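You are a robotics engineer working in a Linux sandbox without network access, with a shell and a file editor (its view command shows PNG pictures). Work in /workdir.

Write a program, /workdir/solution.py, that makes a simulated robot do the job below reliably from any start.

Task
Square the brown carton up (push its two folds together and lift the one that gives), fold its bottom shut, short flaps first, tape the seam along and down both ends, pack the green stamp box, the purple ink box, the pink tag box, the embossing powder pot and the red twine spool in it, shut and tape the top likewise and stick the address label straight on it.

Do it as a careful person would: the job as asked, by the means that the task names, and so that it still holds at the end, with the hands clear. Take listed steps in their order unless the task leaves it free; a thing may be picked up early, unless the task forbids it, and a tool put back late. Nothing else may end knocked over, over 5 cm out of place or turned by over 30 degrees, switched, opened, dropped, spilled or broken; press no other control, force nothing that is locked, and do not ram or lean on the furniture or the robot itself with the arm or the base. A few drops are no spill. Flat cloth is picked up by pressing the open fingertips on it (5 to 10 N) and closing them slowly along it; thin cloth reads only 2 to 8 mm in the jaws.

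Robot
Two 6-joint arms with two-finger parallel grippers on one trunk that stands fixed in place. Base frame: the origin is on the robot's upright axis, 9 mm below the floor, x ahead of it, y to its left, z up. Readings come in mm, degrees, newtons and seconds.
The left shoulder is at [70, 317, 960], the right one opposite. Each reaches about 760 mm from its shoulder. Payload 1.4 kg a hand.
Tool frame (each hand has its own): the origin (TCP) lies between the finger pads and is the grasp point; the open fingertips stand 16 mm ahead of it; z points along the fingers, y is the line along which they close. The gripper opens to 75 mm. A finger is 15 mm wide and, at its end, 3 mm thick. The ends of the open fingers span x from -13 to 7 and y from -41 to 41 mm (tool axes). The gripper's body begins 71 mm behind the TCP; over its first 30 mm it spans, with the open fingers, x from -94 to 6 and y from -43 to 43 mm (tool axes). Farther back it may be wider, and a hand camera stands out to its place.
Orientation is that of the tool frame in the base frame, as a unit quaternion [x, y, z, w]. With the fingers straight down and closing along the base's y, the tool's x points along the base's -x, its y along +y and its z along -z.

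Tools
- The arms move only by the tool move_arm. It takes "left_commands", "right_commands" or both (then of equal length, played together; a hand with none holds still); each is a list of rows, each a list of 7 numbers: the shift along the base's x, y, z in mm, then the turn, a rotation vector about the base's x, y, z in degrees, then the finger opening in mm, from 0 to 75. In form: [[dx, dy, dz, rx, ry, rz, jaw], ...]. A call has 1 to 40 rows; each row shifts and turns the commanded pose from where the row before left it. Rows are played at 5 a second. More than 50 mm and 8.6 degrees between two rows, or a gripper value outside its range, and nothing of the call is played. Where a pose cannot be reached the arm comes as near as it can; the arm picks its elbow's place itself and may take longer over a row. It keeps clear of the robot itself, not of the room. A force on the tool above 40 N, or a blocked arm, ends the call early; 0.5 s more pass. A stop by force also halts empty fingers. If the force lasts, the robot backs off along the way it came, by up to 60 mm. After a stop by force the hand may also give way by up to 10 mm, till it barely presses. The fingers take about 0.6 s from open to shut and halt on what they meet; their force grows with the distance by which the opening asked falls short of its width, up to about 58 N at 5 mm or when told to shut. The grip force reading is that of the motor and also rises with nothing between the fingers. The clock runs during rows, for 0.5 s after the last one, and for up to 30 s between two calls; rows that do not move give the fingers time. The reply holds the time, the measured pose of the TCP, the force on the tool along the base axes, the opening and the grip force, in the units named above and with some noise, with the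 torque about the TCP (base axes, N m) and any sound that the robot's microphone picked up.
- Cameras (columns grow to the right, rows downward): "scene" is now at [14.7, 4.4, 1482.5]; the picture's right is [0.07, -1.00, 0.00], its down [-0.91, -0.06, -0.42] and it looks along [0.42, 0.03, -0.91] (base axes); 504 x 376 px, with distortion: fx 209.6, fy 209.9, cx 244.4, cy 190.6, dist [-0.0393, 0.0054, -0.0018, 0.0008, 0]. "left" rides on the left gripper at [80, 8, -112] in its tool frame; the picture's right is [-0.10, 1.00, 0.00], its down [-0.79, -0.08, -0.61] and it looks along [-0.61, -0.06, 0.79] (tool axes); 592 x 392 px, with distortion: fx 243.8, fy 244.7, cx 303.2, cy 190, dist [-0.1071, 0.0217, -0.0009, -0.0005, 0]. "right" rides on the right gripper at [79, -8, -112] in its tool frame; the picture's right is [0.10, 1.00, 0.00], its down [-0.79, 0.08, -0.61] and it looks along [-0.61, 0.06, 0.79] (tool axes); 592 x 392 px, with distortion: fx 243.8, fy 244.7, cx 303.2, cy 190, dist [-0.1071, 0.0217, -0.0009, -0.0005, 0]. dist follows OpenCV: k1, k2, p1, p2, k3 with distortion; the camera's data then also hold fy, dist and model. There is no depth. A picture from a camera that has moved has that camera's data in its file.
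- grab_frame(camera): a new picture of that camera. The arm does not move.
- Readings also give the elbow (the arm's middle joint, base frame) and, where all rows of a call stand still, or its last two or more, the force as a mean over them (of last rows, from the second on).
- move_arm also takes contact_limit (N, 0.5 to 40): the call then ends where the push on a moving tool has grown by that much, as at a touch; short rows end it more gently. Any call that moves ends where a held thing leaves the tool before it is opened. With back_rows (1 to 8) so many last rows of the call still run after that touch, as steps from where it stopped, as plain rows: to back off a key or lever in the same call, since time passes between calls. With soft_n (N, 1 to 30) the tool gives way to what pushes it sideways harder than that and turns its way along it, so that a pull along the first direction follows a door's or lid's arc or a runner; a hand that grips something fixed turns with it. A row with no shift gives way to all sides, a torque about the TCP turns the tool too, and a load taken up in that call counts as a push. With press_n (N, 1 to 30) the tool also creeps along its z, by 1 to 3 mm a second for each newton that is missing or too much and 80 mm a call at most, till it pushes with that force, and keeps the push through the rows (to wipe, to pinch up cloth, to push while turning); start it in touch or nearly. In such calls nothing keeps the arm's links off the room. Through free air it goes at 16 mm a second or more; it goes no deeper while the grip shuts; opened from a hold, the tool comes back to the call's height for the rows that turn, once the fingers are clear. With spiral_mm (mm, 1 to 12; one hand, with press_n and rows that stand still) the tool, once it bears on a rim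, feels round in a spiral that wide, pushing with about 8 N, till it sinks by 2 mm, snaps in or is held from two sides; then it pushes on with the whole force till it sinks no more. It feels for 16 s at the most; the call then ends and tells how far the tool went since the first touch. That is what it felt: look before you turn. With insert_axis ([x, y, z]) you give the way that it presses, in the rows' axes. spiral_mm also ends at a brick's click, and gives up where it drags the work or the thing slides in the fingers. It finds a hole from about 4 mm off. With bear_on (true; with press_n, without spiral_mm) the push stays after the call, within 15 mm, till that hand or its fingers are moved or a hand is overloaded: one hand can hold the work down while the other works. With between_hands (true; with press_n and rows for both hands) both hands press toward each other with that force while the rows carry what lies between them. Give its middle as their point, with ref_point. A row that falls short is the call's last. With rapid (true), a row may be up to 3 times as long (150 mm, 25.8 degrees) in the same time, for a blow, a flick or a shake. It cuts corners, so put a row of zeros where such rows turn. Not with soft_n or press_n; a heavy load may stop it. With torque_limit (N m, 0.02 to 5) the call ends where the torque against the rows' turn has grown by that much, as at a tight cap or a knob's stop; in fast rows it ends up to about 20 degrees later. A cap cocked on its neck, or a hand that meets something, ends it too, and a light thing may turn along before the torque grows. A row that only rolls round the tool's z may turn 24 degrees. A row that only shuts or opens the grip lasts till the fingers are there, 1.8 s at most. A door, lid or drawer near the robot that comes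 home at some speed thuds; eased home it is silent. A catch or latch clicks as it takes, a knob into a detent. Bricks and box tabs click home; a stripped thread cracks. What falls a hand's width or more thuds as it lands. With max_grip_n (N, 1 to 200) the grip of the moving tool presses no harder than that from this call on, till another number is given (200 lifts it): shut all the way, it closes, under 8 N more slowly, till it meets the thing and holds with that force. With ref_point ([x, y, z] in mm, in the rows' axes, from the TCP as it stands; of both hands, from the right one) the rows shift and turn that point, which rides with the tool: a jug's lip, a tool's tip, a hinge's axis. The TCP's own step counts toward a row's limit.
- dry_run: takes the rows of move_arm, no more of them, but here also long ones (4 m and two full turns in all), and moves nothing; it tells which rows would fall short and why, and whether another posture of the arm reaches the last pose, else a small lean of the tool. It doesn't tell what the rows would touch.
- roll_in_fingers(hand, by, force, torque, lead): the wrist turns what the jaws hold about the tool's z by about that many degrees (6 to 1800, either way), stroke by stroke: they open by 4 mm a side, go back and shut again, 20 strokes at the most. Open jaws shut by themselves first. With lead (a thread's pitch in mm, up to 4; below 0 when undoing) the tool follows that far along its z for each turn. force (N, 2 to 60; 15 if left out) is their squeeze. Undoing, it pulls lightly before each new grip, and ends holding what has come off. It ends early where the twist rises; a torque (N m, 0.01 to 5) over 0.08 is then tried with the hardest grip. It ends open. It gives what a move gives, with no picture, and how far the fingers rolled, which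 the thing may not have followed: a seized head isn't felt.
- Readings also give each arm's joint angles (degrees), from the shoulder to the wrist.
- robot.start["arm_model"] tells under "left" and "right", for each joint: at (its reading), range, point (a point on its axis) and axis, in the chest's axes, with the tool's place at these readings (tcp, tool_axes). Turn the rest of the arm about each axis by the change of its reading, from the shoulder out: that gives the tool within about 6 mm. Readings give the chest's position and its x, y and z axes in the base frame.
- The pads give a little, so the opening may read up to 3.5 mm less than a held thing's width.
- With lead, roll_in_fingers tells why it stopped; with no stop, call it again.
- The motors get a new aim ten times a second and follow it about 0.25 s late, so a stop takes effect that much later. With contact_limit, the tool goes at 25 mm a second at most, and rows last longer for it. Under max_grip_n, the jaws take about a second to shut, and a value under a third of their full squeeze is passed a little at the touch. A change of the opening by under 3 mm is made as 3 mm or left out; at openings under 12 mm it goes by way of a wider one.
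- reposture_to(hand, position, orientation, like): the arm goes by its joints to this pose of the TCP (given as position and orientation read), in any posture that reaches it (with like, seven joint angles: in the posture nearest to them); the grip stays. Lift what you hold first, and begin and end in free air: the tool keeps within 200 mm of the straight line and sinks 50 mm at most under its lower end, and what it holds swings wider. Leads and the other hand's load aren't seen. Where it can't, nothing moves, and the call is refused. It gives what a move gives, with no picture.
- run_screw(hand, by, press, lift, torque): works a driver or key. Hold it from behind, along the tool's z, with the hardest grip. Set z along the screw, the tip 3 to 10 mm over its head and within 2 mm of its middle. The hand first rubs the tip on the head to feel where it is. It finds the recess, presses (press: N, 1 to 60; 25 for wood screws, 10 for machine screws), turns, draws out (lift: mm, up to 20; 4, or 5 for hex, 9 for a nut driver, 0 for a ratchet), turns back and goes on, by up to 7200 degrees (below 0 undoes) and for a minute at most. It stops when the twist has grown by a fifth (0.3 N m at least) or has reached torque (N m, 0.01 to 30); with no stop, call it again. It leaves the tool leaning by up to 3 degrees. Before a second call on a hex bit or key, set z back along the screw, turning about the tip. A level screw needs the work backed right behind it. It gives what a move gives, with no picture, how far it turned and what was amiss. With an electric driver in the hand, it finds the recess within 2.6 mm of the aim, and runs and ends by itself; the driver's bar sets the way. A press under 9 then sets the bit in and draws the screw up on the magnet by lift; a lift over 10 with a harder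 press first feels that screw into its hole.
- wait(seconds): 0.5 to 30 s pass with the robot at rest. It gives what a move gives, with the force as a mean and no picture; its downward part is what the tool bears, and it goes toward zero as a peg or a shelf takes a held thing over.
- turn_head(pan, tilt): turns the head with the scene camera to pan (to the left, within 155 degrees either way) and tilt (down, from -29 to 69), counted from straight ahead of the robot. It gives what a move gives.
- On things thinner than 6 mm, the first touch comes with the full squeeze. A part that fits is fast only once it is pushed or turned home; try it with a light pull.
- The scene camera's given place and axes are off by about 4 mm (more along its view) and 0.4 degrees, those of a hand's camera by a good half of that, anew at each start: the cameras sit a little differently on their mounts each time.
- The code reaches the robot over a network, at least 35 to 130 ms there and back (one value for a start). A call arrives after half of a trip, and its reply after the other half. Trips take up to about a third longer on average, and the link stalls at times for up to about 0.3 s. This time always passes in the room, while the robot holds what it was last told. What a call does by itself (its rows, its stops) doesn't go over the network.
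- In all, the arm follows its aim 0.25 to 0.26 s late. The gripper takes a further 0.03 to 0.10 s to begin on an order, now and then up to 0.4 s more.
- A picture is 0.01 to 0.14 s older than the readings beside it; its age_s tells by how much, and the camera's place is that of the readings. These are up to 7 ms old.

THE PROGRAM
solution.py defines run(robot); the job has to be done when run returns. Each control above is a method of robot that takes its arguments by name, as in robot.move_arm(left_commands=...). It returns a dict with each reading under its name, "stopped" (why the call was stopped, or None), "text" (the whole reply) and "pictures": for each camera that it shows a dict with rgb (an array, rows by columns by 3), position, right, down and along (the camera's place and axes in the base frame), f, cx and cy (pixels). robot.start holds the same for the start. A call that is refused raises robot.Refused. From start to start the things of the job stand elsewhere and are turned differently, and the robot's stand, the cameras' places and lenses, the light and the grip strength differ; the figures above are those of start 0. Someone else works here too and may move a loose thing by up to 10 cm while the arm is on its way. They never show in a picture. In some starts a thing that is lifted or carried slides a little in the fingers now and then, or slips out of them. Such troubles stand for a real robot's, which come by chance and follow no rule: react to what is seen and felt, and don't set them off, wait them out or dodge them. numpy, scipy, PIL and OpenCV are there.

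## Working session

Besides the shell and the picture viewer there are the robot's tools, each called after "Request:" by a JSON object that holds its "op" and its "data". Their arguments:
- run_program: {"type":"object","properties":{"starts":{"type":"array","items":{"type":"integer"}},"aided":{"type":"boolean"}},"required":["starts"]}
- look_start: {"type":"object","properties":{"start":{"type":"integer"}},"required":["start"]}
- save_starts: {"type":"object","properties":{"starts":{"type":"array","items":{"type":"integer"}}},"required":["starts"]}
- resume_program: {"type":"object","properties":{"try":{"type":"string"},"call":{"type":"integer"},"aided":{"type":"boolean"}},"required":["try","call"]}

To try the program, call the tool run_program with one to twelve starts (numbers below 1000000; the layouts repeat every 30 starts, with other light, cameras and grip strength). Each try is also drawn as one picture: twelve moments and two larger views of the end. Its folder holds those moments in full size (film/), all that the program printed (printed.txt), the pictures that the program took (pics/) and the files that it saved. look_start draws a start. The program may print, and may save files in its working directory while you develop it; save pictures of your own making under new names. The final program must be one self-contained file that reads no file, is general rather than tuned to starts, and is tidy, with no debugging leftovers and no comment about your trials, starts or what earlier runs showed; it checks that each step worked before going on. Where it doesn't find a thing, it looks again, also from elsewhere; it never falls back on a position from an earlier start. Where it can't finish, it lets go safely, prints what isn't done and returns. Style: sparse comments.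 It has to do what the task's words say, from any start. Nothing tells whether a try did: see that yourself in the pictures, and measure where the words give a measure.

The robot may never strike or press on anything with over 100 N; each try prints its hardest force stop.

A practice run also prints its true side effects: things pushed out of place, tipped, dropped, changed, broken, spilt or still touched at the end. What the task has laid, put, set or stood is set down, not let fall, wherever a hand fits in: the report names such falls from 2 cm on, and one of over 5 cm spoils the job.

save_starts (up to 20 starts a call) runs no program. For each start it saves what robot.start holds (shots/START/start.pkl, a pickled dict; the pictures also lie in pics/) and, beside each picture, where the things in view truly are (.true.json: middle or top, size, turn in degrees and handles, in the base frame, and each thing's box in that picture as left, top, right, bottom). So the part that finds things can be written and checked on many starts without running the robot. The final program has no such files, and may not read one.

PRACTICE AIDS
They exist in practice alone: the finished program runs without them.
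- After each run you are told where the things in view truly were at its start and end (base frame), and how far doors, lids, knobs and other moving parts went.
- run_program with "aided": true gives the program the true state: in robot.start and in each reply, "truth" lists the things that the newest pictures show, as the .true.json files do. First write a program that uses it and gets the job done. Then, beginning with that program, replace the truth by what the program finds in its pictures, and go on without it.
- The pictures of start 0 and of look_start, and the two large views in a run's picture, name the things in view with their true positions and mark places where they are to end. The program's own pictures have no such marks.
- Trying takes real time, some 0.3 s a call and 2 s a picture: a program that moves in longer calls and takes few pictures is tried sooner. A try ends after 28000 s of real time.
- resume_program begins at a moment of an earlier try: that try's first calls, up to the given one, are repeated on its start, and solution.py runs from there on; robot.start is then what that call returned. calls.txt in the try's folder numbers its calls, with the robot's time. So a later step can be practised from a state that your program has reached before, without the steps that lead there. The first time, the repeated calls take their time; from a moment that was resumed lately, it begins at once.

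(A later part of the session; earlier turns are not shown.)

```bash
cd /workdir && cat src/f_things.py src/g_bench.py src/z_job.py
```

```text
# ---------------------------------------------------------------- the things

BOARD, FLAP, HALF_LENGTH, HALF_WIDTH, HALF_HEIGHT = 3.2, 76, 106.6, 76.6, 50.5


def flat_shape(T):
    """The flat carton about its middle on the table; the fold that gives is at +x."""
    lift = rot(Y, -2)
    panels = (T @ pose((-75, 0, 1.6)), 210), (T @ pose((105, 0, 4.2), lift), 150), \
             (T @ pose((-105, 0, 7.5), lift), 150), (T @ pose((75, 0, 10.1)), 210)
    return [Solid(P, (0, 0, 0), size) for P, length in panels
            for size in ((length, 101, BOARD), (length - 4, 253 if length > 200 else 246, BOARD))]


def slit_darkness(views, T, x):
    points = apply(T, grid((-110, -90, -70, 70, 90, 110), x + np.arange(-9, 10), [11])[:, (1, 0, 2)]).reshape(6, -1, 3)
    light = np.vstack([lookup(view.colours.light, view.project(points))[view.sees(points).all(1)] for view in views])
    return np.mean(np.median(light, 1) - light.min(1))


def gun_shape(T):
    """About the middle of the handle; x toward the roller, y toward the roll."""
    return [Solid(T, (5, 0, 0), (130, 21, 35), "red"), Solid(T, (129, 26, 0), (110, 110, 48), "amber", DRUM),
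            Solid(T, (129, 26, 0), (75, 75, 50), "red", DRUM), Solid(T, (234.5, -32.5, 0), (24, 24, 52), None, DRUM),
            Solid(T, (110, 21, -27), (110, 70, 5), None), Solid(T, (200, -15, 0), (50, 30, 50), None)]


def label_shape(T):
    return [Solid(T, (0, 0, 0), (114, 76, 0.4), "white")]


def feeder_shape(T):
    """About the label's middle; the end that stands out over the feeder is at -x."""
    return label_shape(T) + [Solid(T, (31, 0, -38.5), (108, 116, 75), "dark")]


def tray_shape(T):
    return [Solid(T, (0, 0, 5), (170, 280, 10))]


def box_shape(size, colour, T):
    length, width, height = size
    return [Solid(T, height / 2 * Z, size, colour + " white"), Solid(T, height * Z, (length, 0.38 * width, 0.3), colour)]


def pot_shape(T):
    return [Solid(T, 14 * Z, (40, 40, 28), None, DRUM), Solid(T, 33 * Z, (41, 41, 10), "dark", DRUM)]


def spool_shape(T):
    return [Solid(T, 20 * Z, (37, 37, 34), "red", DRUM), Solid(T, 38.5 * Z, (40, 40, 3), "wood", DRUM)]


class Carton(Thing):
    """The squared carton. Its x runs along the seam; its upper flaps are those at +x, +y, -x and -y."""

    def __init__(self, place, lying=True, bottom_shut=False):
        super().__init__("carton", None, (*place, 0, 0, 0, 0), 12, need=0.27)
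        self.lying, self.bottom_shut, self.table = lying, bottom_shut, place[2]

    def shape(self, values):
        height = HALF_WIDTH * sincos(values[4])[1] + BOARD / 2 if self.lying else HALF_HEIGHT + (4 if self.bottom_shut else FLAP)
        T, skew = frame(*values[:4]) @ pose(height * Z, rot(X, -90 * self.lying)), rot(Z, values[4])
        flaps, rest = [], []
        for i, angle in enumerate(values[5:]):
            wall = T @ pose(R=rot(Z, 90 * i)) @ (pose(skew @ X * HALF_WIDTH) if i % 2 else pose(X * HALF_LENGTH, skew))
            width, half = (210, HALF_HEIGHT) if i % 2 else (150, HALF_HEIGHT - BOARD)
            size = BOARD, width - 4, FLAP
            flaps.append(Solid(wall @ pose(half * Z, rot(Y, -angle)), FLAP / 2 * Z, size))
            rest.append(Solid(wall @ pose(-half * Z, rot(Y, 90 * self.bottom_shut)), -FLAP / 2 * Z, size))
            rest.append(Solid(wall, (0, 0, 0), (BOARD, width, 2 * half)))
        return flaps + rest

    @property
    def skew(self):
        return self.values[4]

    @property
    def flaps(self):
        return self.values[5:]

    @property
    def rim(self):
        return self.table + 2 * HALF_HEIGHT + (4 if self.bottom_shut else FLAP)

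    @property
    def bulk(self):
        solids = self.solids
        corners = apply(inv(self.frame), np.vstack([solid.corners for solid in solids[4:]]))
        return solids[:4] + [Solid(self.frame, (corners.min(0) + corners.max(0)) / 2, np.ptp(corners, axis=0))]

    def scan_flap(self, views, i):
        def score(angle):
            solids = self.shape(np.where(np.arange(9) == 5 + i, angle, self.values))
            outlines = [Outline(view, solids, 5, only=i) for view in views]
            return sum((o.support(2) - np.where(o.inner, 0.2, 0.35)).sum() for o in outlines) - abs(angle - self.flaps[i]) / 8

        self.flaps[i] = max(np.arange(-70, 96, 5), key=score)

    def fit(self, views, reach=110, turn=40, loose=()):
        self.spread = np.r_[10, 10, 1, 6, 1.5 if self.bottom_shut else 5, [10 if i in loose else 1.5 for i in range(4)]]
        before, self.values[2] = self.values, self.table
        if super().fit(views, reach, turn):
            for i in loose:
                self.scan_flap(views, i)
            self.values = refine(views, self.shape, self.values, self.spread, 3)
            self.score = agreement(views, self.solids)
        if self.score <= 0.45:
            self.values = before
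        return self.score > 0.45


# ---------------------------------------------------------------- the bench

PARKED = 0, -12, 75, 80, 55, 60
SURVEY = [(0, -5, 130, 45, 55, -70), (0, 35, 80, 70, 50, -100), (20, -10, 135, -5, 15, -95), (20, 0, 80, 60, 20, -90),
          (15, 35, 45, 70, -20, -65), (40, 0, 110, 35, -45, -100), (20, 35, 95, 15, -30, -95), (45, 15, 140, -25, -50, -55),
          (20, 10, 95, 50, 0, 0), (0, -20, 115, 65, 0, 0), (0, 25, 50, 80, 40, 20), (35, 10, 60, 75, -10, 40),
          (25, 45, 60, 65, -25, 65), (30, -5, 140, -5, -15, 90), (15, 35, 100, -10, 25, 55), (5, 5, 145, -30, 40, 80),
          (10, 30, 80, 25, 50, 100), (5, -10, 120, 35, 55, 90)]
ROBOT_BODY = [Solid(np.eye(4), (0, 0, 800), (304, 820, 150)), Solid(np.eye(4), (-20, 0, 1200), (130, 130, 800))]
BOXES = {"green": ("green stamp box", (66, 46, 30)), "purple": ("purple ink box", (70, 38, 26)),
         "pink": ("pink tag box", (62, 42, 22))}
FREE_DEPTH = 435


def table_edge(views, z, solids):
    """A frame on the table's front edge, with x pointing into the table; the edges of these solids don't count."""
    lines = grid(np.arange(170, 440, 4), np.arange(-25, 25.1, 0.5))
    (s, c), along, score = sincos(lines[:, 1:]), np.arange(-280, 420, 20), 0
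    bands = [np.stack([lines[:, :1] + depth * c - along * s, depth * s + along * c, 0 * along * c + z], -1) for depth in (-5, 5, 16)]
    for view in views:
        image = np.float32(np.where(view.clear, view.colours.light - view.colours.strength, np.nan))
        outside, inside, farther = (lookup(image, view.project(band)) for band in bands)
        bare = np.min([solid.entry(view.eye, bands[1]) for solid in solids] + [ROBOT_BODY[0].entry(view.eye, bands[0] - 6 * X)], 0) > 1
        score += np.nan_to_num(bare * np.clip(inside - outside - abs(inside - farther), 0, 0.25)).mean(1)
    x, yaw = lines[score.argmax()]
    return frame(x, 0, z, yaw)


class Bench(Bot):
    """The robot with what it knows of the table and the things on it."""

    def __init__(self, robot):
        super().__init__(robot)
        self.things, self.fixed, self.top = [], ROBOT_BODY, Solid(np.eye(4), (700, 0, 720), (1000, 2000, 200))

    @property
    def carton(self):
        return self.things[0]

    def look(self, *cameras):
        names = [getattr(camera, "name", camera) for camera in cameras or ("scene", *self.arms)]
        return [View(self, name, self.call("grab_frame", camera=name)["pictures"][name]) for name in names]

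    def obstacles(self, *ignored):
        ignored += self.left.thing, self.right.thing
        return self.fixed + [solid for thing in self.things if thing not in ignored for solid in thing.bulk]

    def reach(self, goals, jaw=None):
        if not any(self.travel(goals, self.fixed + [self.top], self.obstacles()[len(self.fixed):], jaw) for _ in range(2)):
            raise Failed("the arm was stopped on its way")

    def reach_both(self, goal_of, jaw=0):
        self.reach({arm: goal_of(arm) for arm in self.arms}, jaw)

    def park(self, *arms):
        self.reach({arm: arm.kin.fk(arm.mirrored(PARKED)) for arm in arms or self.arms})

    def search(self, *guesses):
        """The guess that fits best when the arms are out of the way; the head turns if none does."""
        self.both(lambda arm: [shifted(arm.goal, 70 * Z)], speed=20)
        self.park()
        for pan in 0, 25, -25:
            self.call("turn_head", pan=pan, tilt=55)
            views = self.look()
            self.call("turn_head", pan=0, tilt=55)
            found = [guess for guess in guesses if guess.fit(views, 200, 180)]
            if found:
                return max(found, key=lambda guess: guess.score)
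        raise Failed(f"the {guesses[0].name} is not to be seen")

    def find(self, thing, *cameras, **options):
        if not thing.fit(self.look(*cameras), **options):
            self.search(thing)

    def approach(self, thing, hover, *cameras, jaw=0):
        """Brings the hands near a thing, and follows it if it turns out to lie elsewhere."""
        for _ in range(4):
            before = thing.frame
            self.reach(hover(), jaw)
            self.find(thing, *cameras)
            if norm((thing.frame - before)[:2, 3]) < 12 and norm(turn_between(before, thing.frame)) < 6:
                return
        raise Failed(f"the {thing.name} does not stay in place")

    def gauge(self, arm, *cameras, droop=2):
        """Measures how the held thing lies in the fingers; False if it isn't seen there."""
        def lie(slip):
            return T @ pose(slip[:3], from_rotvec(slip[3:])) @ inv(arm.grasp)

        def shape(slip):
            return arm.thing.parts(lie(slip))

        views, T = self.look(*cameras), arm.pose
        slips = [refine(views, shape, vec(0, 0, 0, 0, turn, 0), vec(5, 1, 5, droop, 5, 2), 7) for turn in (0, -6, 6)]
        score, best = max((agreement(views, shape(slip)), i) for i, slip in enumerate(slips))
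        log("  gauge", score, slips[best]); snap(views, shape(slips[best]))
        if score > 0.35:
            arm.hold_as(inv(lie(slips[best])) @ T)
        return score > 0.2

    def insist(self, action, *arguments):
        for last in False, False, False, True:
            try:
                return action(*arguments)
            except Failed as trouble:
                log("  TROUBLE", trouble)
                if last:
                    raise

    def depth(self, points):
        return apply(inv(self.edge), points[..., :3])[..., 0]

    def survey(self):
        self.call("turn_head", pan=0, tilt=55)
        views = []
        for posture in SURVEY:
            self.reach_both(lambda arm: arm.kin.fk(arm.mirrored(posture)))
            views += self.look(*self.arms)
        self.park()
        views += self.look()
        calibrate(self, views)
        for arm in self.arms:
            arm.goal = arm.pose
            arm.track = arm.kin.solve(arm.goal)[0]
        self.take_stock(views)

    def take_stock(self, views):
        def best_for(thing, count):
            corners = np.vstack([solid.corners for solid in thing.solids])
            return sorted(views, key=lambda v: v.sees(corners) @ ((corners - v.eye)[:, 2] / norm(corners - v.eye) ** 2))[:count]

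        def discover(thing, first, reach):
            if not thing.fit(first, reach, 180) and not thing.fit(best_for(thing, 6), reach + 80, 180):
                raise Failed(f"the {thing.name} is not to be seen")
            self.things.append(thing)
            return thing

        def measure(thing):
            thing.values = refine(best_for(thing, 8), thing.shape, thing.values, thing.spread + (0, 0, 8, 0), 5)

        scene, self.things = [view for view in views if not view.arm], []
        self.flat = flat = discover(Thing("carton", flat_shape, (460, 80, 740, -90), 14), scene, 300)
        flat.skew = 88
        measure(flat)
        if slit_darkness(best_for(flat, 8), flat.frame, 30) > slit_darkness(best_for(flat, 8), flat.frame, -30):
            flat.values[3] += 180
        measure(flat)
        x, y, self.table = flat.values[:3]
        self.gun = discover(Thing("tape gun", gun_shape, (x - 80, y - 300, self.table + 29, 0), 10), scene, 220)
        self.feeder = discover(Thing("label feeder", feeder_shape, (x + 40, y - 460, self.table + 76, 0), 10), scene, 220)
        self.tray = discover(Thing("tray", tray_shape, (x, y + 350, self.table, 0), 12), scene, 240)
        on_tray, close = self.tray.values + (0, 0, 6, 0), scene + best_for(self.tray, 3)
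        self.boxes = [discover(Thing(name, partial(box_shape, size, colour), on_tray, 6), close, 150)
                      for colour, (name, size) in BOXES.items()]
        self.drums = [discover(Thing("embossing powder pot", pot_shape, on_tray, 5, 0), close, 150),
                      discover(Thing("red twine spool", spool_shape, on_tray, 5, 0, 0.18), close, 150)]
        for thing in self.gun, self.feeder:
            measure(thing)
        self.fence(table_edge(scene + best_for(flat, 3), self.table, flat.solids + self.tray.solids))

    def fence(self, edge):
        """Keeps the arms off the table, its far part and whatever lies beyond the label feeder."""
        self.edge, side = edge, apply(inv(edge), self.feeder.values[:3])[1] - 160
        self.top = Solid(edge, (500, 0, -100), (1000, 3000, 200))
        self.fixed = ROBOT_BODY + [Solid(edge @ pose(FREE_DEPTH * X, rot(Y, 12)), (100, 0, 150), (200, 3000, 400)),
                                   Solid(edge, (0, side - 100, 0), (3000, 200, 3000))]


class Job(Labelling):
    def steps(self):
        return [("look at the bench", partial(self.insist, self.survey)),
                ("square the carton up", self.square),
                ("stand it bottom up", partial(self.insist, self.stand_up)),
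                ("fold its bottom shut", self.fold_flaps),
                ("tape its bottom", self.tape),
                ("turn it over", self.turn_over),
                ("pack the goods", self.pack),
                ("fold its top shut", self.fold_flaps),
                ("tape its top", self.tape),
                ("stick the label on", self.stick_label)]

    def let_go(self):
        """Puts back what the hands hold and takes them away."""
        def put_label():
            T = self.feeder.frame @ self.laying(*LAYING[-1])
            self.reach({right: shifted(T, 100 * Z)})
            self.go(right, T, speed=6)
            right.release()
            self.go(right, T, shifted(T, -50 * self.feeder.frame[:3, 0]), jaw=15, speed=6)

        left, right = self.arms
        actions = [lambda: self.both(lambda arm: [arm.pose, shifted(arm.pose, 50 * Z)], speed=10)]
        actions += [partial(self.put, self.origin)] if left.thing else []
        actions += [self.put_gun if right.thing is self.gun else put_label] if right.thing else []
        for action in actions + [self.park]:
            try:
                action()
            except Failed as trouble:
                print(f"While letting go: {trouble}.")


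def run(robot):
    job = Job(robot)
    steps = job.steps()
    for i, (_, step) in enumerate(steps):
        try:
            step()
        except Failed as trouble:
            job.let_go()
            print(f"Stopped because {trouble}. Not done: {'; '.join(words for words, _ in steps[i:])}.")
            return
    print("The carton is packed, taped and labelled.")
```

```bash
cd /workdir && cat src/i_tape.py src/j_pack.py
```

```text
# ---------------------------------------------------------------- taping

ROLLER, ROLLER_RADIUS = vec(234.5, -32.5, 0), 12
GUN_GRASP = pose((48, 0, -4), rot(Y, -35) @ DOWN)
STEEP_GRASP = pose((20, 0, 7), rot(Y, 18) @ DOWN)
END = HALF_LENGTH + BOARD / 2
TAIL = 58


def gun_at(along, up, pitch):
    return tip_at((along, 0, up), rot(Y, pitch) @ rot(X, 90), ROLLER)


def holder_at(arm, across, up):
    return tip_at((-74, across, up), level(arm, -90, 28))


def brace_at(arm, out):
    return tip_at((END + 1 + out, 0, -25), level(arm, -112, 14))


def taped(view, F, seam):
    """Whether the picture is more strongly coloured along the seam than on the bare card beside it."""
    points = apply(F, seam[:, None] + grid([0], (-12, 12, -48, 48), [0]))
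    gain = lookup(view.colours.strength, view.project(points)) @ vec(1, 1, -1, -1) / 2
    seen = view.sees(points).all(1)
    log("  taped", seen.mean(), 100 * gain[seen])
    return np.sum(gain[seen] > 0.15) >= 0.7 * seen.sum()


class Taping(Handling):
    gun_home, gun_rests = None, True

    def along(self):
        """The frame on the carton's top whose x runs along the seam, away from the right arm."""
        F = self.carton.frame
        F[2, 3] = self.carton.rim
        return F if abs(wrap(heading(F) - self.right.bearing(F[:3, 3]))) < 90 else turned(F, 180)

    def lift_gun(self):
        def grasp():
            return GUN_GRASP if right.room(right.kin.solve(gun.frame @ GUN_GRASP)[0]) > 2 else STEEP_GRASP

        right, gun = self.right, self.gun
        self.approach(gun, lambda: {right: shifted(gun.frame @ grasp(), 95 * Z)}, "scene", right, jaw=56)
        if self.gun_home is None or self.gun_rests and norm((gun.frame - self.gun_home)[:2, 3]) > 20:
            self.gun_home = gun.frame
        T, self.gun_rests = gun.frame @ grasp(), False
        self.go(right, shifted(T, 45 * Z), speed=20)
        self.settle(right, times=1)
        if not (self.go(right, T, speed=10) and 16 < self.grip(right, 0, max_grip_n=200) < 25):
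            self.grip(right, 56)
            self.go(right, shifted(T, 95 * Z), speed=16)
            raise Failed("the tape gun cannot be gripped")
        right.hold(gun, grasp(), ROLLER, (vec(105, 10, 0), 4))
        self.go(right, T, shifted(T, 110 * Z), speed=16)

    def take_gun(self):
        """Where the handle lies too near the robot for the working grasp, the gun is first shifted a little."""
        right = self.right
        if not right.thing:
            self.lift_gun()
        if norm(turn_between(right.grasp, GUN_GRASP)) > 14:
            steps = grid(range(0, 100, 4), range(-20, 21, 10), [0], range(-22, 23, 2))
            places = self.gun_home @ frame(*(steps + (95, 0, 0, 0)).T) @ pose(-95 * X)
            cost = 4 * lack(right.room(right.kin.solve(places @ GUN_GRASP)[0]), 12) + norm(steps / (20, 20, 1, 14)) ** 2
            self.gun_home = places[(cost + lack(clearance(carried(places @ right.grasp, right.held), self.obstacles()), 5)).argmin()]
            log("  shift gun", steps[cost.argmin()], cost.min())
            self.put_gun()
            raise Failed("the tape gun cannot be held for taping")

    def put_gun(self):
        right = self.right
        self.reach({right: shifted(self.gun_home @ right.grasp, 90 * Z)})
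        self.gauge(right, "scene", right)
        T = self.gun_home @ right.grasp
        self.go(right, shifted(T, 18 * Z), speed=18)
        self.go(right, shifted(T, -3 * Z), speed=5)
        self.gun.values = vec(*self.gun_home[:3, 3], heading(self.gun_home))
        right.release()
        self.gun_rests = True
        self.go(right, T)
        self.grip(right, 56)
        self.go(right, shifted(T, 110 * Z), speed=22)

    def roller(self, F, along, up, pitch, force=NO_FORCE):
        return F @ gun_at(along, up, pitch) @ self.right.grasp, F[:3, :3] @ force

    def tape_top(self, start):
        """Rolls tape from this point of the seam to its near end; the left hand keeps loose flaps down meanwhile."""
        def hover():
            F = self.along()
            return {right: self.roller(F, start, 120 if loose else 70, 42)[0],
                    left: F @ (holder_at(left, -42, 90) if loose else shifted(brace_at(left, 40), 30 * Z))}

        (left, right), loose = self.arms, self.carton.flaps[1::2].min() < 62
        self.approach(self.carton, hover, "scene", left)
        self.gauge(right, "scene", right)
        F = self.along()
        if loose:
            self.go(left, F @ holder_at(left, -42, 60), (F @ holder_at(left, -42, 25), -3 * Z),
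                    (F @ holder_at(left, -30, 3), -8 * Z), speed=9)
            log("  holder", apply(inv(F), left.tip))
        self.go(right, self.roller(F, start, 36, 42), speed=18)
        self.settle(right, times=1)
        self.go(right, self.roller(F, start, ROLLER_RADIUS, 42, -4 * Z),
                *[self.roller(F, u, ROLLER_RADIUS, 42, -11 * Z) for u in (start, start - 30)], speed=5)
        log("  tack", apply(inv(F), right.tip), self.heard)
        if loose:
            self.go(left, F @ holder_at(left, -30, 8), F @ holder_at(left, 0, 20), F @ holder_at(left, 130, 40), speed=25)
        self.go(right, *[self.roller(F, u, ROLLER_RADIUS, 38, -8 * Z) for u in (start - 45, 8 - END)], speed=8)
        log("  end", apply(inv(F), right.tip))
        self.go(right, *[self.roller(F, 8 - END, up, 38) for up in (ROLLER_RADIUS, 24)], self.roller(F, -END - 28, 18, 35), speed=10)
        self.carton.flaps[:] = 89

    def tape_end(self):
        """Rolls the tape down the near wall, which the left hand backs, till it is heard to unwind; then tilts the blade onto it."""
        def press(*stages):
            self.move({right: [self.roller(track, wall, up, pitch, push * X) for up, pitch, push in stages],
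                       left: [(F @ brace_at(left, 0), -push * (F[:3, 0] + 0.35 * Z)) for _, _, push in stages]}, 4, 3)
            log("  wall", stages[-1], apply(inv(F), right.tip), apply(inv(F), left.tip), self.heard)

        (left, right), F, wall = self.arms, self.along(), -END - ROLLER_RADIUS
        self.reach({left: F @ brace_at(left, 30), right: self.roller(F, wall - 16, 10, 33)[0]})
        for aside in -2, -13, 9:
            self.carton.fit(self.look("scene"), 60, 10)
            self.gauge(right, "scene")
            F = self.along()
            track, self.heard = F @ pose(aside * Y), ""
            self.move({left: [F @ brace_at(left, 4)], right: [self.roller(track, wall - 9, -25, 30)]}, 10)
            self.settle(right, times=1)
            press((-25, 30, 0), (-25, 30, 2), (-25, 30, 7), (-8, 30, 7), (-TAIL, 30, 7))
            if self.heard.count("rip") > 1:
                break
            press((-TAIL, 30, 0))
            self.move({left: [F @ brace_at(left, 15)], right: [self.roller(track, wall - 12, up, 30) for up in (-TAIL, -15)]}, 10)
        else:
            self.go(right, self.roller(track, wall - 9, -TAIL, 32), speed=10)
        press((-TAIL, 32, 5), (-TAIL, 56, 5), (-TAIL, 56, 0))
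        self.move({left: [F @ brace_at(left, 30), F @ shifted(brace_at(left, 40), vec(0, 90, 70))],
                   right: [self.roller(F, wall - 25, 5 - TAIL, 50), self.roller(F, wall - 15, 50, 45)]}, 18)

    def tape(self):
        """Two strips overlap on the seam; each ends down one wall, so the carton is turned round between them."""
        (left, right), carton = self.arms, self.carton
        poses = [(right, gun_at(*at) @ GUN_GRASP) for at in ((92, 36, 42), (-140, 10, 33), (-136, -TAIL, 30), (-125, -TAIL, 56))]
        poses += [(left, T) for T in (holder_at(left, -42, 3), brace_at(left, 5))]
        place = self.best_place(poses, right.bearing(self.station[:3, 3]) - 9)
        for first in True, False:
            yaw = carton.values[3]
            self.face(yaw + wrap(heading(place) - yaw, 180) - 180 * (not first), place[:3, 3], (14, 5))
            self.insist(self.tape_strip, first)
            self.insist(self.return_gun)

    def tape_strip(self, first):
        right = self.right
        self.take_gun()
        self.tape_top(END - 16 if first else -50)
        self.tape_end()
        self.reach({right: shifted(self.gun_home @ right.grasp, 90 * Z)})
        self.find(self.carton, "scene", self.left, loose=(1, 3))
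        F, (view,) = self.along(), self.look("scene")
        top, wall = grid(range(-95, 80 if first else 96, 10), [0], [2]), grid([-END], [0], range(-45, -10, 5))
        if not (taped(view, F, top) and taped(view, F, wall)):
            raise Failed("the tape does not stick")

    def return_gun(self):
        if not self.right.thing:
            self.lift_gun()
        self.put_gun()

    def turn_over(self):
        self.insist(self.lay_down)
        self.insist(self.set_upright)

    def lay_down(self):
        self.face_robot()
        if not self.roll((-55, 112), HALF_WIDTH + BOARD / 2, HALF_HEIGHT + FLAP, lying=True, bottom_shut=True):
            raise Failed("the carton does not tip onto its side")

    def set_upright(self):
        if not self.roll((-35, 83), HALF_HEIGHT + 4, HALF_WIDTH + BOARD / 2, lying=False, bottom_shut=True):
            raise Failed("the carton does not tip onto its bottom")


# ---------------------------------------------------------------- packing

FLOOR = 7


def grasps_of(thing):
    """Poses of the tool in the thing's frame, each with the width gripped and a price for being awkward."""
    length, width, height = np.ptp(thing.corners, axis=0)
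    ways = [(0, width, 0)] + [(90, length, 40)] * bool(width + 5 < length < 68)
    return [(tip_at(max(height - 20, 5) * Z, rot(Z, turn) @ rot(Y, tilt) @ DOWN), span, price + ((tilt - 8) / 8) ** 2)
            for turn, span, price in ways for tilt in range(-45, 26, 5)]


def splayer(arm, angle, up=0):
    s, c = sincos(angle)
    return tip_at((-20, arm.side * (100 + 55 * s), 55 * c + up), slanted(0, 80 - 5 * arm.side))


def slots(across, places, leans):
    """Where a thing may be let go in the carton, tilted with the hand so that the wrist clears the far flap."""
    return [pose((across, side * along, 0), rot(Y, -lean) @ rot(Z, turn))
            for along in places for side in (1, -1) for lean in leans for turn in (90, -90)]


class Packing(Taping):
    def splay(self, arm, other):
        """Bends a short flap outward, to make room for the hand, while the other hand holds the carton back."""
        carton, i = self.carton, self.flap_toward(arm.side * self.across()[:3, 1])
        self.approach(carton, lambda: {hand: self.rim_frame() @ splayer(hand, -15, 55) for hand in self.arms}, "scene")
        F, angles = self.rim_frame(), range(-15, 91, 7)
        pushes, stay = [np.clip(0.5 + a / 4, 0, 6.5) * arm.side * rot(X, -arm.side * a) @ Y for a in angles], F @ splayer(other, 0, -55)
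        self.move({arm: [F @ splayer(arm, -15)], other: [F @ splayer(other, -15), stay]}, 15)
        self.move({arm: [(F @ splayer(arm, a), F[:3, :3] @ push) for a, push in zip(angles, pushes)],
                   other: [(stay, -push[1] * F[:3, 1]) for push in pushes]}, 15)
        self.move({arm: [F @ splayer(arm, a) for a in range(80, 0, -14)] + [F @ splayer(arm, 10, 70)],
                   other: [stay] * 3 + [F @ splayer(other, -10, up) for up in range(-30, 70, 30)]}, 15)
        carton.flaps[i] = -45
        self.park(self.right)
        self.find(carton, "scene", self.right, loose=(0, 2))
        if carton.flaps[i] > -32:
            raise Failed("a short flap does not stay open")

    def prices(self, thing, poses, picking):
        """For each grasp and each of these poses, how awkward it is to pick the thing up or to set it down there."""
        left, rows = self.left, []
        solids = self.obstacles(thing, self.tray, self.carton) + self.carton.solids[:4] + self.carton.solids[5::2]
        crowding = lack(clearance(carried(poses, as_balls(thing.corners)), solids), 7)
        for grasp, width, awkward in grasps_of(thing):
            q, margin = left.kin.solve(poses @ grasp)
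            room = left.room(q, solids, jaw=min(width + 22 * picking, 75))
            rows.append(lack(room, 7) + 3 * lack(margin, 7) + (0 if picking else awkward + crowding))
        return np.array(rows)

    def plan_transfer(self, thing, targets, onward=0):
        """The cheapest way to take the thing to one of these poses: price, pick, grasp, width and target."""
        alike = thing.frame @ frame(0, 0, 0, np.arange(0, 360, thing.period or 15))
        picks, places = self.prices(thing, alike, True), self.prices(thing, targets, False) + onward
        totals = picks.min(1) + places.min(1)
        i = totals.argmin()
        return totals[i], alike[picks[i].argmin()], *grasps_of(thing)[i][:2], targets[places[i].argmin()]

    def pick(self, thing, targets, onward=0):
        left = self.left

        def hover():
            self.plan = _, pick, grasp, width, _ = self.plan_transfer(thing, targets, onward)
            left.jaw, self.turn = min(width + 22, 75), heading(pick) - heading(thing.frame)
            return {left: shifted(pick @ grasp, 85 * Z)}

        self.approach(thing, hover, "scene", left, jaw=None)
        price, _, grasp, width, target = self.plan
        log("  plan", thing.name, price, to_rotvec(grasp[:3, :3] @ DOWN.T), apply(inv(self.across()), target[:3, 3]))
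        T = turned(thing.frame, self.turn) @ grasp
        self.go(left, shifted(T, 38 * Z), speed=18)
        self.settle(left)
        if not (self.go(left, T, speed=8) and -5 < self.grip(left, 0, max_grip_n=10) - width < 3):
            self.grip(left, min(width + 22, 75))
            self.go(left, shifted(T, 85 * Z), speed=12)
            raise Failed(f"the {thing.name} cannot be gripped")
        log("  gripped", left.width, apply(inv(T), left.pose[:3, 3]))
        left.hold(thing, grasp @ pose(apply(inv(T), left.pose[:3, 3]) * (1, 0, 1)))
        self.origin = T @ inv(grasp)
        self.go(left, shifted(T, 90 * Z), speed=16)
        return target

    def set_down(self, target):
        left, thing, width = self.left, self.left.thing, self.left.width
        T = target @ left.grasp
        above = shifted(T, 50 * Z + 35 * target[:3, 2] * (1, 1, 0))
        start = left.goal
        self.go(left, above, speed=16)
        self.settle(left, times=1)
        self.go(left, shifted(T, 8 * Z), (T, -1.2 * Z), speed=7)
        log("  set", left.pose[:3, 3] - T[:3, 3], left.width)
        if left.pose[2, 3] > T[2, 3] + 12:
            self.go(left, above, start, speed=12)
            self.gauge(left, "scene", left)
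            raise Failed(f"the {thing.name} cannot be set down")
        left.release()
        self.grip(left, min(width + 12, 75))
        self.go(left, T, above, start, speed=14)
        thing.values = vec(*target[:2, 3], apply(target, thing.corners)[:, 2].min(), heading(target))

    def put(self, target):
        self.reach({self.left: shifted(target @ self.left.grasp, 90 * Z)})
        self.set_down(target)

    def spare_spots(self, thing):
        """Poses on the tray and to its right where a thing may be set down for a better hold of it."""
        steps = grid(range(-255, 256, 30), range(-285, 286, 30), [0], range(0, 360, 30))
        on_tray = (abs(carried(frame(*steps.T), as_balls(thing.corners))[..., :2]) < (81, 134)).all((1, 2))
        spots = self.tray.frame @ frame(*(steps + np.outer(on_tray, (0, 0, 6, 0))).T)
        p = spots[:, :3, 3]
        beside = (abs(steps[:, :2]) > (140, 194)).any(1) & ((p - self.tray.values[:3]) @ self.edge[:3, 1] < 60) & (self.depth(p) > 50)
        near = (abs(norm((p - self.left.kin.base)[:, :2]) - 370) < 125) & (norm(p - self.carton.values[:3]) > 170)
        return np.concatenate([spots[near & (on_tray | beside)], [thing.frame]])

    def stow(self, thing, choices):
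        def hover():
            T = slot @ left.grasp
            return {left: self.across() @ shifted(T, vec(-0.4 * T[0, 3], 0, 205))}

        left = self.left
        if left.thing:
            self.put(self.origin)
        targets = self.across() @ [shifted(T, (FLOOR - apply(T, thing.corners)[:, 2].min()) * Z) for T in choices]
        direct = self.plan_transfer(thing, targets)[0]
        if direct > 25:
            spots, places = self.spare_spots(thing), self.prices(thing, targets, False).min(1, keepdims=True)
            onward = np.min([self.prices(thing, turned(spots, yaw), True) + places for yaw in (0, 180)], (0, 1))
            if self.plan_transfer(thing, spots, onward)[0] < direct - 15:
                self.put(self.pick(thing, spots, onward))
        slot = inv(self.across()) @ self.pick(thing, targets)
        self.approach(self.carton, hover, "scene", self.right)
        self.set_down(self.across() @ slot)
        thing.fit(self.look(left), 20, 20)

    def pack(self):
        def crowding(F):
            tips = carried(F, grid((-76, 0, 76), [160], [50], [0]))
            return lack(np.min([norm(tips[..., :2] - thing.values[:2]).min(-1) for thing in self.boxes + self.drums], 0), 125) / 8

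        (left, right), (green, purple, pink) = self.arms, self.boxes
        poses = [(arm, splayer(arm, angle, up)) for arm in self.arms for angle, up in ((-15, 55), (90, 0))]
        poses += [(left, slot @ tip_at(20 * Z, rot(Y, 10) @ DOWN)) for slot in slots(0, [64], [10])[::3]]
        place = self.best_place(poses, left.bearing(self.station[:3, 3]), crowding)
        yaw = self.carton.values[3]
        self.face(yaw + wrap(heading(place) + 90 - yaw, 180), place[:3, 3], (14, 6))
        self.insist(self.splay, left, right)
        self.insist(self.splay, right, left)
        far, middle, ends = slots(49, (40, 48, 56), (20, 24)), slots(-3, (0, 8), (7, 10, 13)), slots(-3, (64, 72), (7, 10, 13))
        for thing, choices in zip((purple, pink, *self.drums, green), (far, far, ends, ends, middle)):
            self.insist(self.stow, thing, choices)
        self.things = [thing for thing in self.things if thing not in self.boxes + self.drums]
```

```bash
cd /workdir && cat src/e_fit.py src/k_label.py; cat dev.sh; ls dev; cat dev/hooks.py 2>/dev/null
```

```text
# ---------------------------------------------------------------- fitting shapes to pictures

HUES = {"brown": (33, 20, 0.19), "amber": (37, 16, 0.72), "red": (2, 15, 0.6),
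        "green": (95, 32, 0.2), "purple": (-87, 24, 0.2), "pink": (-35, 22, 0.2)}
CUBE = np.array(list(itertools.product((-1, 1), repeat=3)), float)
DRUM = np.array([(*sincos(a), z) for a in range(0, 360, 12) for z in (-1, 1)])


def ramp(x, width):
    return np.clip(0.5 + x / width, 0, 1)


def grid(*ranges):
    return np.array(list(itertools.product(*ranges)), float)


def lookup(image, pixels, method=cv2.INTER_LINEAR):
    flat = np.float32(pixels).reshape(len(pixels), -1, 2)
    return cv2.remap(image, flat, None, method, borderMode=cv2.BORDER_REPLICATE).reshape(pixels.shape[:-1] + image.shape[2:])


class Colours(dict):
    """How much each pixel of a picture looks like a named colour, or any of several, from 0 to 1."""

    def __init__(self, rgb):
        self.log = np.log(cv2.GaussianBlur(np.float32(rgb), (0, 0), 0.7) + 4)
        red, green, blue = np.moveaxis(self.log, -1, 0)
        chroma, light = red - (green + blue) / 2 + 0.866j * (green - blue), self.log.mean(-1)
        grey = (abs(chroma - 0.05) < 0.25) & (light >= np.percentile(light, 40))
        if grey.any():
            chroma -= np.median(chroma[grey].real) + 1j * np.median(chroma[grey].imag)
            light -= np.median(light[grey])
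        self.hue, self.strength, self.light = np.angle(chroma, deg=True), abs(chroma), light

    def __missing__(self, name):
        if " " in name:
            image = np.max([self[part] for part in name.split()], 0)
        elif name == "wood":
            image = self["brown"] * ramp(self.light + 0.35, 0.9)
        elif name in HUES:
            hue, width, strength = HUES[name]
            image = ramp(width - abs(self.hue - hue), 10) * ramp(self.strength - strength, 0.14)
        else:
            shade = ramp(self.light + 0.05, 1.1) if name == "white" else ramp(-0.55 - self.light, 0.6)
            image = ramp(0.29 - self.strength, 0.15) * shade
        self[name] = np.float32(image)
        return self[name]


class Solid:
    def __init__(self, T, centre, size, colour="brown", form=CUBE):
        self.pose, self.half, self.colour, self.form = T @ pose(centre), vec(*size) / 2, colour, form
        self.corners = apply(self.pose, form * self.half)

    def entry(self, eye, points):
        """How far along each line from the eye to a point the solid begins; infinite if it is missed."""
        back = inv(self.pose)
        half = self.half * (1 if self.form is CUBE else vec(0.85, 0.85, 1))
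        origin, way = apply(back, eye), (points - eye) @ back[:3, :3].T + 1e-9
        near, far = ((-np.sign(way) * half - origin) / way).max(-1), ((np.sign(way) * half - origin) / way).min(-1)
        return np.where((near < far) & (far > 0), near, np.inf)

    def gap(self, balls):
        local = abs(apply(inv(self.pose), balls[..., :3]))
        if self.form is DRUM:
            local[..., 0], local[..., 1] = norm(local[..., :2]), 0
        outside = local - self.half
        return norm(np.maximum(outside, 0)) + np.minimum(outside.max(-1), 0) - balls[..., 3]


class Outline:
    """Points on the visible edges of some solids, and the edges that a picture has across each of them."""

    def __init__(self, view, solids, reach=None, only=None):
        self.view = view
        corners, rows, first = np.vstack([solid.corners for solid in solids]), [], 0
        local = (corners - view.eye) @ axes(corners.mean(0) - view.eye, X + Y)
        flat = np.float32(500 * local[:, :2] / np.maximum(local[:, 2:], 1))
        for k, solid in enumerate(solids):
            hull = first + cv2.convexHull(flat[first:first + len(solid.corners)], returnPoints=False)[:, 0]
            first += len(solid.corners)
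            for a, b in zip(hull, np.roll(hull, -1)) if solid.colour and only in (None, k) else ():
                n = round(norm(corners[a] - corners[b]) / np.clip(solid.half.max() / 10, 3, 7))
                rows += [(k, a, b, 2 * i + 1, 2 * n) for i in range(n)]
        owner, a, b, share, whole = np.array(rows, int).reshape(-1, 5).T
        edge = corners[b] - corners[a]
        points = corners[a] + edge * (share / whole)[:, None]
        outward = np.cross(edge, points - view.eye)
        outward /= norm(outward)[:, None]
        inner = np.zeros(len(points), bool)
        seen = view.sees(points) if reach else ~inner
        for k, solid in enumerate(solids):
            seen &= (owner == k) | (solid.entry(view.eye, points + 0.3 * outward) > 1)
            alike = np.array([other.colour == solid.colour for other in solids])[owner]
            inner |= alike & np.isfinite(solid.entry(view.eye, points + 6 * outward))
        self.ends, self.share = (a[seen], b[seen]), (share / whole)[seen, None]
        self.outward, self.inner, self.owner, self.points = outward[seen], inner[seen], owner[seen], points[seen]
        if reach:
            self.pixel = norm(self.points - view.eye) / view.K[0, 0]
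            self.offsets = np.linspace(-1, 1, 81) * (reach + 3 * self.pixel[:, None])
            self.strength = self.edges(solids, edge[seen] / norm(edge[seen])[:, None]) if seen.any() else self.offsets

    def edges(self, solids, along):
        view = self.view
        centre = view.project(self.points)[:, None]
        across, along = (view.project(self.points + way)[:, None] - centre for way in (self.outward, along))
        line = centre + self.offsets[..., None] * across
        across, along = across / norm(across)[..., None], along / norm(along)[..., None]
        steps = [side * lookup(view.colours.log, line + 0.7 * side * across + shift * along, cv2.INTER_CUBIC)
                 for side in (-1, 1) for shift in (-1.2, 0, 1.2)]
        contrast = norm(sum(steps)) / 3
        sharp = contrast * np.exp(lookup(view.colours.light, line))
        peak = np.pad((sharp[:, 1:-1] > sharp[:, :-2]) & (sharp[:, 1:-1] >= sharp[:, 2:]), ((0, 0), (1, 1)))
        likely = np.zeros(contrast.shape)
        for k in set(self.owner):
            own, image = self.owner == k, view.colours[solids[k].colour]
            likely[own] = lookup(image, (line - 2 * across)[own]) - lookup(image, (line + 2 * across)[own])
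        likely = np.where(self.inner[:, None], 0.7 * (1 - abs(likely)), np.clip(1.5 * likely, 0.1, 1))
        return peak * likely * contrast ** 2 / (contrast ** 2 + 0.1 ** 2)

    def shift(self, solids):
        corners = np.vstack([solid.corners for solid in solids])
        return dot((1 - self.share) * corners[self.ends[0]] + self.share * corners[self.ends[1]] - self.points, self.outward)

    def support(self, slack=1.5):
        return (self.strength * np.exp(-0.5 * (self.offsets / (slack + 0.6 * self.pixel[:, None])) ** 2)).max(1)


def refine(views, shape, guess, spread, slack=6):
    """The parameters near the guess with which the shape's edges lie on the pictures' edges."""
    guess, spread = vec(*guess), vec(*spread) + 1e-6
    values = guess.copy()
    for slacks in ((slack, slack, slack * 0.7, slack * 0.5), (slack * 0.5, slack * 0.35, slack * 0.25, 1), (1, 0.8, 0.8)):
        solids = shape(values)
        outlines = [Outline(view, solids, 2.5 * slacks[0]) for view in views]
        nudged = [shape(values + 0.1 * step) for step in np.eye(len(values))]
        slopes = 10 * np.array([np.concatenate([o.shift(moved) for o in outlines]) for moved in nudged]).T
        offsets, strength, pixel = (np.concatenate([getattr(o, name) for o in outlines]) for name in ("offsets", "strength", "pixel"))
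        change = 0 * values
        for wide in slacks:
            variance = wide ** 2 + (0.5 * pixel) ** 2
            pull = strength * np.exp(-0.5 * (offsets - (slopes @ change)[:, None]) ** 2 / variance[:, None])
            total = pull.sum(1)
            weighted = slopes.T * (0.2 * total / (total + 0.3) / variance)
            change = np.linalg.solve(weighted @ slopes + np.diag(spread ** -2),
                                     weighted @ (dot(pull, offsets) / (total + 1e-9)) + (guess - values) / spread ** 2)
        values = values + change
    return values


def agreement(views, solids):
    """The share of the solids' silhouette that the pictures confirm, as a geometric mean over their colours."""
    outlines = [Outline(view, solids, 4) for view in views]
    support = np.concatenate([o.support()[~o.inner] for o in outlines])
    colours = np.array([solids[k].colour for o in outlines for k in o.owner[~o.inner]], str)
    shares = [support[colours == c].sum() / (np.sum(colours == c) + 6) for c in {solid.colour for solid in solids} if c]
    return np.prod(shares) ** (1 / len(shares))


class Thing:
    """Something whose place is kept as values (x, y, z, yaw and more) and found again in pictures."""

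    def __init__(self, name, parts, values, step, period=180, need=0.4):
        self.name, self.parts, self.values = name, parts, vec(*values)
        self.step, self.period, self.need = step, period, need
        self.spread = vec(10, 10, 2, 6 if period else 0)

    def shape(self, values):
        return self.parts(frame(*values[:4]))

    @property
    def frame(self):
        return frame(*self.values[:4])

    @property
    def solids(self):
        return self.shape(self.values)

    bulk = solids

    @cached_property
    def corners(self):
        return np.vstack([solid.corners for solid in self.parts(np.eye(4))])

    def moved(self, x, y, yaw):
        return self.values + np.pad([x, y, 0, yaw], (0, len(self.values) - 4))

    def contrast(self, view, solids, shifts):
        """For each shift, how much more the solids' colours show just inside their silhouette than just outside."""
        outline, shares = Outline(view, solids), []
        for colour in {solid.colour for solid in solids} - {None}:
            own = np.flatnonzero(np.array([solid.colour == colour for solid in solids])[outline.owner] & ~outline.inner)
            own = own[::1 + len(own) // 60]
            if len(own):
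                image = np.where(view.clear, view.colours[colour], np.float32(np.nan))
                inside, outside = (lookup(image, view.project(shifts[:, None] + outline.points[own] + d * outline.outward[own]))
                                   for d in (-0.7 * self.step, 0.7 * self.step))
                shares.append(np.nan_to_num(inside * (1 - 0.7 * outside), nan=min(self.need - 0.05, 0.25)).mean(1))
        return np.prod(shares, 0) ** (1 / max(len(shares), 1))

    def candidates(self, views, reach, turn):
        steps = self.step * np.arange(-(reach // self.step), reach // self.step + 1)
        shifts = grid(steps, steps, [0])
        radius = max(norm(solid.corners[:, :2] - self.values[:2]).max() for solid in self.solids)
        turn = min(turn, self.period / 2)
        yaws = np.linspace(-turn, turn, 1 + 2 * math.ceil(turn * radius / (90 * self.step)))
        scores = np.array([sum(self.contrast(view, self.shape(self.moved(0, 0, yaw)), shifts) for view in views) for yaw in yaws])
        yield self.values
        for _ in range(3):
            i, j = np.unravel_index(scores.argmax(), scores.shape)
            yield self.moved(*shifts[j, :2], yaws[i])
            scores[max(i - 1, 0):i + 2, norm(shifts - shifts[j]) < 1.5 * self.step] = -1

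    def fit(self, views, reach=110, turn=40):
        """Looks for it near where it was; False, and nothing changed, if the pictures don't show it."""
        fits = [refine(views, self.shape, guess, self.spread, self.step / 2) for guess in self.candidates(views, reach, turn)]
        self.score, best = max((agreement(views, self.shape(values)), i) for i, values in enumerate(fits))
        if self.score > self.need:
            self.values = fits[best]
        return self.score > self.need


# ---------------------------------------------------------------- the label

LABEL_END, PINCH = -57, 17
LAYING = (-20, 66), (-24, 58), (-32, 44), (-39, 28), (-43, 14), (-44, 8)


def pincher(arm, along, up, dip, swing):
    """Fingers above and below the label's end, swung to the arm's inner side in the plane of their pads."""
    return tip_at((along, 0, up), level(arm, 0, dip) @ rot(Y, -swing))


class Labelling(Packing):
    def laying(self, along, up):
        return pincher(self.right, along, up, 30, self.swing)

    def label_spot(self):
        return self.along() @ pose((0, -35, 2))

    def dab(self, x, y, up, force=0):
        return self.label_spot() @ tip_at((x, y, up), slanted(-90, 60)), -force * Z

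    def take_label(self):
        """Pinches the end that stands out over the feeder, peels the label off and holds it over the carton."""
        def at(along, up, dip=44):
            return feeder.frame @ pincher(right, LABEL_END + along, up, dip, self.swing)

        def cost(swing):
            poses = [pincher(right, LABEL_END + along, up, dip, swing) for along, up, dip in ((-15, 80, 48), (-15, 0, 48), (PINCH, 0, 44))]
            q, margin = right.kin.solve(feeder.frame @ poses)
            return lack(right.room(q, self.obstacles(feeder), jaw=30).min(), 22) + lack(margin.min(), 12) + (swing / 5) ** 2

        def hover():
            self.swing = min(range(-20, 31, 2), key=cost)
            log("  swing", self.swing, cost(self.swing))
            return {right: at(-15, 80, 48)}

        (left, right), feeder = self.arms, self.feeder
        self.approach(feeder, hover, "scene", right, jaw=30)
        self.go(right, at(-15, 0, 48), speed=15)
        self.settle(right)
        self.go(right, at(PINCH, 0), speed=6)
        self.grip(right, 0, max_grip_n=200)
        pinch = LABEL_END + PINCH
        right.hold(Thing("address label", label_shape, feeder.values, 8), pincher(right, pinch, 0, -11, self.swing), pinch * X)
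        self.go(right, at(PINCH + 3, 20), at(PINCH + 14, 45), at(PINCH + 32, 80), at(PINCH + 32, 125), speed=7)
        self.approach(self.carton, lambda: {right: self.label_spot() @ self.laying(-20, 105), left: self.dab(30, 70, 150)[0]}, "scene", left)
        if not self.gauge(right, "scene", left, droop=8):
            right.release()
            raise Failed("the label does not come off the feeder")

    def stick_label(self):
        """Lays the label down from its far end on; the left hand pins it, and presses it on all over."""
        self.insist(self.take_label)
        (left, right), label, dab, F = self.arms, self.right.thing, self.dab, self.label_spot()
        lies = self.laying(*LAYING[0]) @ inv(right.grasp)
        F = F @ inv(frame(0, lies[1, 3], 0, azimuth(lies[:3, 1]) - 90))
        self.go(right, F @ self.laying(-20, 85), speed=10)
        self.settle(right)
        self.go(right, *[F @ self.laying(*stage) for stage in LAYING], speed=4)
        self.go(left, dab(25, 0, 30), speed=25)
        self.go(left, dab(25, 0, 2), dab(25, 0, 0, 5), speed=8)
        right.release()
        self.grip(right, 12)
        self.go(right, F @ self.laying(-85, 10), speed=5)
        self.go(right, F @ self.laying(-130, 60), speed=20)
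        dabs = [dab(x, y, *stage) for x, y in grid((42, 0, -42), (-23, 23)) for stage in ((12,), (1,), (0, 5), (0, 5), (1,), (12,))]
        self.go(left, dab(25, 0, 1), dab(25, 0, 12), *dabs, speed=14)
        self.go(left, dab(30, 150, 90))
        self.park()
        self.find(self.carton, "scene")
        label.values = vec(*self.label_spot()[:3, 3], heading(self.along()))
        self.find(label, "scene", right)
        lies = inv(self.along()) @ label.frame
        log("  label", lies[:3, 3], heading(lies))
        if abs(heading(lies)) > 8 or (abs(apply(lies, label.corners)) > (END, HALF_WIDTH + 5, 10)).any():
            raise Failed("the label does not lie straight on the carton")


#!/bin/bash
# dev.sh UNTIL [run step] : builds a development solution.py; with run+step it embeds that state and prints the call to resume from
cd /workdir; R='""'
if [ -n "$2" ]; then R=$(python3 -c "
import base64,zlib;print(repr(base64.b64encode(zlib.compress(open('runs/$2/state$3.pkl','rb').read())).decode()))")
OMP_NUM_THREADS=1 python3 -c "
exec(open('dev/lib.py').read()); print('resume at call',load('runs/$2/state$3.pkl')[1])"; fi
echo "RESUME=$R" > /tmp/res.py; ./build.py /tmp/res.py "UNTIL=$1" dev/hooks.py $EXTRA
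cache
cal1.py
col.py
collect.py
ed.py
fake.py
fake_patch.py
fk.sh
fric.py
hooks.py
lg.sh
lib.py
places.py
plan.py
poses.py
refit.py
survey20.py
t1.py
t10.py
t11.py
t12.py
t13.py
t14.py
t2.py
t3.py
t30.py
t31.py
t32.py
t33.py
t34.py
t4.py
t40.py
t41.py
t42.py
t43.py
t44.py
t45.py
t5.py
t6.py
t7.py
t8.py
t9.py
x1.py
# ---- dev hooks (never in the final program)
import pickle, base64, zlib, io, time, traceback
np.set_printoptions(precision=1, suppress=True, linewidth=220)
_D = dict(n=0, t=0, k=0, truth={})
def log(*a):
    s = " ".join(" ".join(str(x).split()) if isinstance(x, np.ndarray) else '%.2f' % x if isinstance(x, float) else str(x) for x in a).replace('[ ', '[').replace('. ', ' ').replace('.]', ']')
    with open("log.txt", "a") as f: f.write('%d t%.0f %s\n' % (_D['n'], _D['t'], s))
class _Spy:
    def __init__(s, r): s.r = r; s.start = r.start; s.Refused = r.Refused
    def __getattr__(s, name):
        def f(**kw):
            r = getattr(s.r, name)(**kw); _D['n'] += 1; _D['t'] = r.get('time_s', _D['t'])
            for t in r.get('truth') or []: _D['truth'][t['name']] = dict(t, n=_D['n'])
            odd = {k: r[k] for k in r if k not in ('text', 'time_s', 'chest position', 'chest axes', 'head pan, tilt', 'truth', 'pictures', 'taken', 'stops so far', 'hardest press of base, trunk or arm so far') and r[k] is not None and not k.endswith(('_position', '_orientation', '_ft_force', '_wrist_torque', '_width', '_grasp_force', '_joint angles', '_elbow', "tool's z of", 'mean force'))}
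            for h in 'left','right':
                if name!='grab_frame' and norm(vec(*r.get(h+'_ft_force',(0,0,0))))>28: log('  FORCE',h,r[h+'_ft_force'],r[h+'_joint angles'])
            if odd: log('  !!', odd)
            return r
        return f
def _strip(v):
    w = object.__new__(View); w.__dict__ = {k: x for k, x in v.__dict__.items() if k not in ('bot', 'arm', 'colours', 'clear')}; return w
class _P(pickle.Pickler):
    def persistent_id(s, o):
        if isinstance(o, _Spy): return '_robot'
        if (isinstance(o, type) or type(o) is type(log)) and globals().get(o.__name__) is o and o.__module__ == log.__module__: return o.__name__
class _U(pickle.Unpickler):
    def persistent_load(s, name): return globals().get(name)
def dump(o, fn):
    with open(fn, 'wb') as f: _P(f).dump(o)
def _overlay(v, solids, size=400):
    c = np.vstack([s.corners for s in solids]); p = (c.min(0) + c.max(0)) / 2; r = max(norm(c - p).max(), 60)
    u = v.project(p); s = size / 2.2 / (r * v.K[0, 0] / norm(p - v.eye)); M = np.array([[s, 0, size / 2 - s * u[0]], [0, s, size / 2 - s * u[1]]])
    im = cv2.warpAffine(np.ascontiguousarray(v.rgb[..., ::-1]), M, (size, size), flags=cv2.INTER_CUBIC); o = Outline(v, solids, 4)
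    for u, i, s in zip(v.project(o.points) @ M[:, :2].T + M[:, 2], o.inner, o.support() if len(o.points) else []):
        cv2.circle(im, tuple((u * 16).astype(int)), 10, (255, 255, 0) if i else (0, 255, 0) if s > .3 else (0, 0, 255), -1, cv2.LINE_AA, 4)
    return im
def snap(views, solids): cv2.imwrite('g%03d.jpg' % _D['n'], np.hstack([_overlay(v, solids) for v in views[:3]])); dump((solids, [_strip(v) for v in views]), 'g%03d.pkl' % _D['n'])
def _true(name):
    T = {k: t for k, t in _D['truth'].items() if t['n'] > _D['n'] - 3}
    if name == 'carton':
        t = T.get('brown carton inside')
        return (str(t['top']) + ' %d ' % t['yaw'] if t else '') + ' '.join('%s=%d' % (''.join(w[0] for w in n.split()[2:]).upper()[:2], t['now']) for n, t in sorted(T.items()) if 'now' in t and abs(t['now']) > 1.5 and 'back wall' not in n and 'right wall' not in n and not (abs(t['now'] - 90) < 1.1 and ('left' in n or 'right' in n)))
    return [(t.get('handles', [t['centre']])[0], t['yaw']) for k, t in T.items() if name in k] or ''
def _watch(cls):
    old = cls.fit
    def fit(self, views, *a, **kw):
        before = self.values.copy(); ok = old(self, views, *a, **kw)
        if type(self).fit is fit:
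            log('  fit', self.name, 'ok' if ok else 'NO', float(self.score), self.values, 'd', (self.values - before)[:4], _true(self.name))
            fn = 'f%03d_%s' % (_D['n'], self.name.split()[0])
            cv2.imwrite(fn + '.jpg', np.hstack([_overlay(v, self.solids) for v in views[:3]]))
            dump((self, before, [_strip(v) for v in views[:3]], a, kw), fn + '.pkl')
        return ok
    cls.fit = fit
def run(robot):
    for cls in (Thing, Carton): _watch(cls)
    globals()['_robot'] = spy = _Spy(robot)
    if RESUME:
        job, _D['n'], first = _U(io.BytesIO(zlib.decompress(base64.b64decode(RESUME)))).load()
    else: job, first = Job(spy), 0
    _cal = calibrate
    def cal(bot, views):
        r = _cal(bot, views); dump([_strip(v) for v in views], 'survey.pkl'); log('  cal', bot.left.offset, bot.right.offset); return r
    globals()['calibrate'] = cal
    try:
        for i, (words, step) in enumerate(job.steps() + [('end', lambda: None)]):
            if i < first: continue
            dump((job, _D['n'], i), 'state%d.pkl' % i)
            if i > UNTIL: break
            log('STEP', i, words); step()
        print('reached', i, _D['n'], _D['t'])
    except Exception as e:
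        log('FAILED', traceback.format_exc(-3)); print('FAILED', i, _D['n'], repr(e))
```

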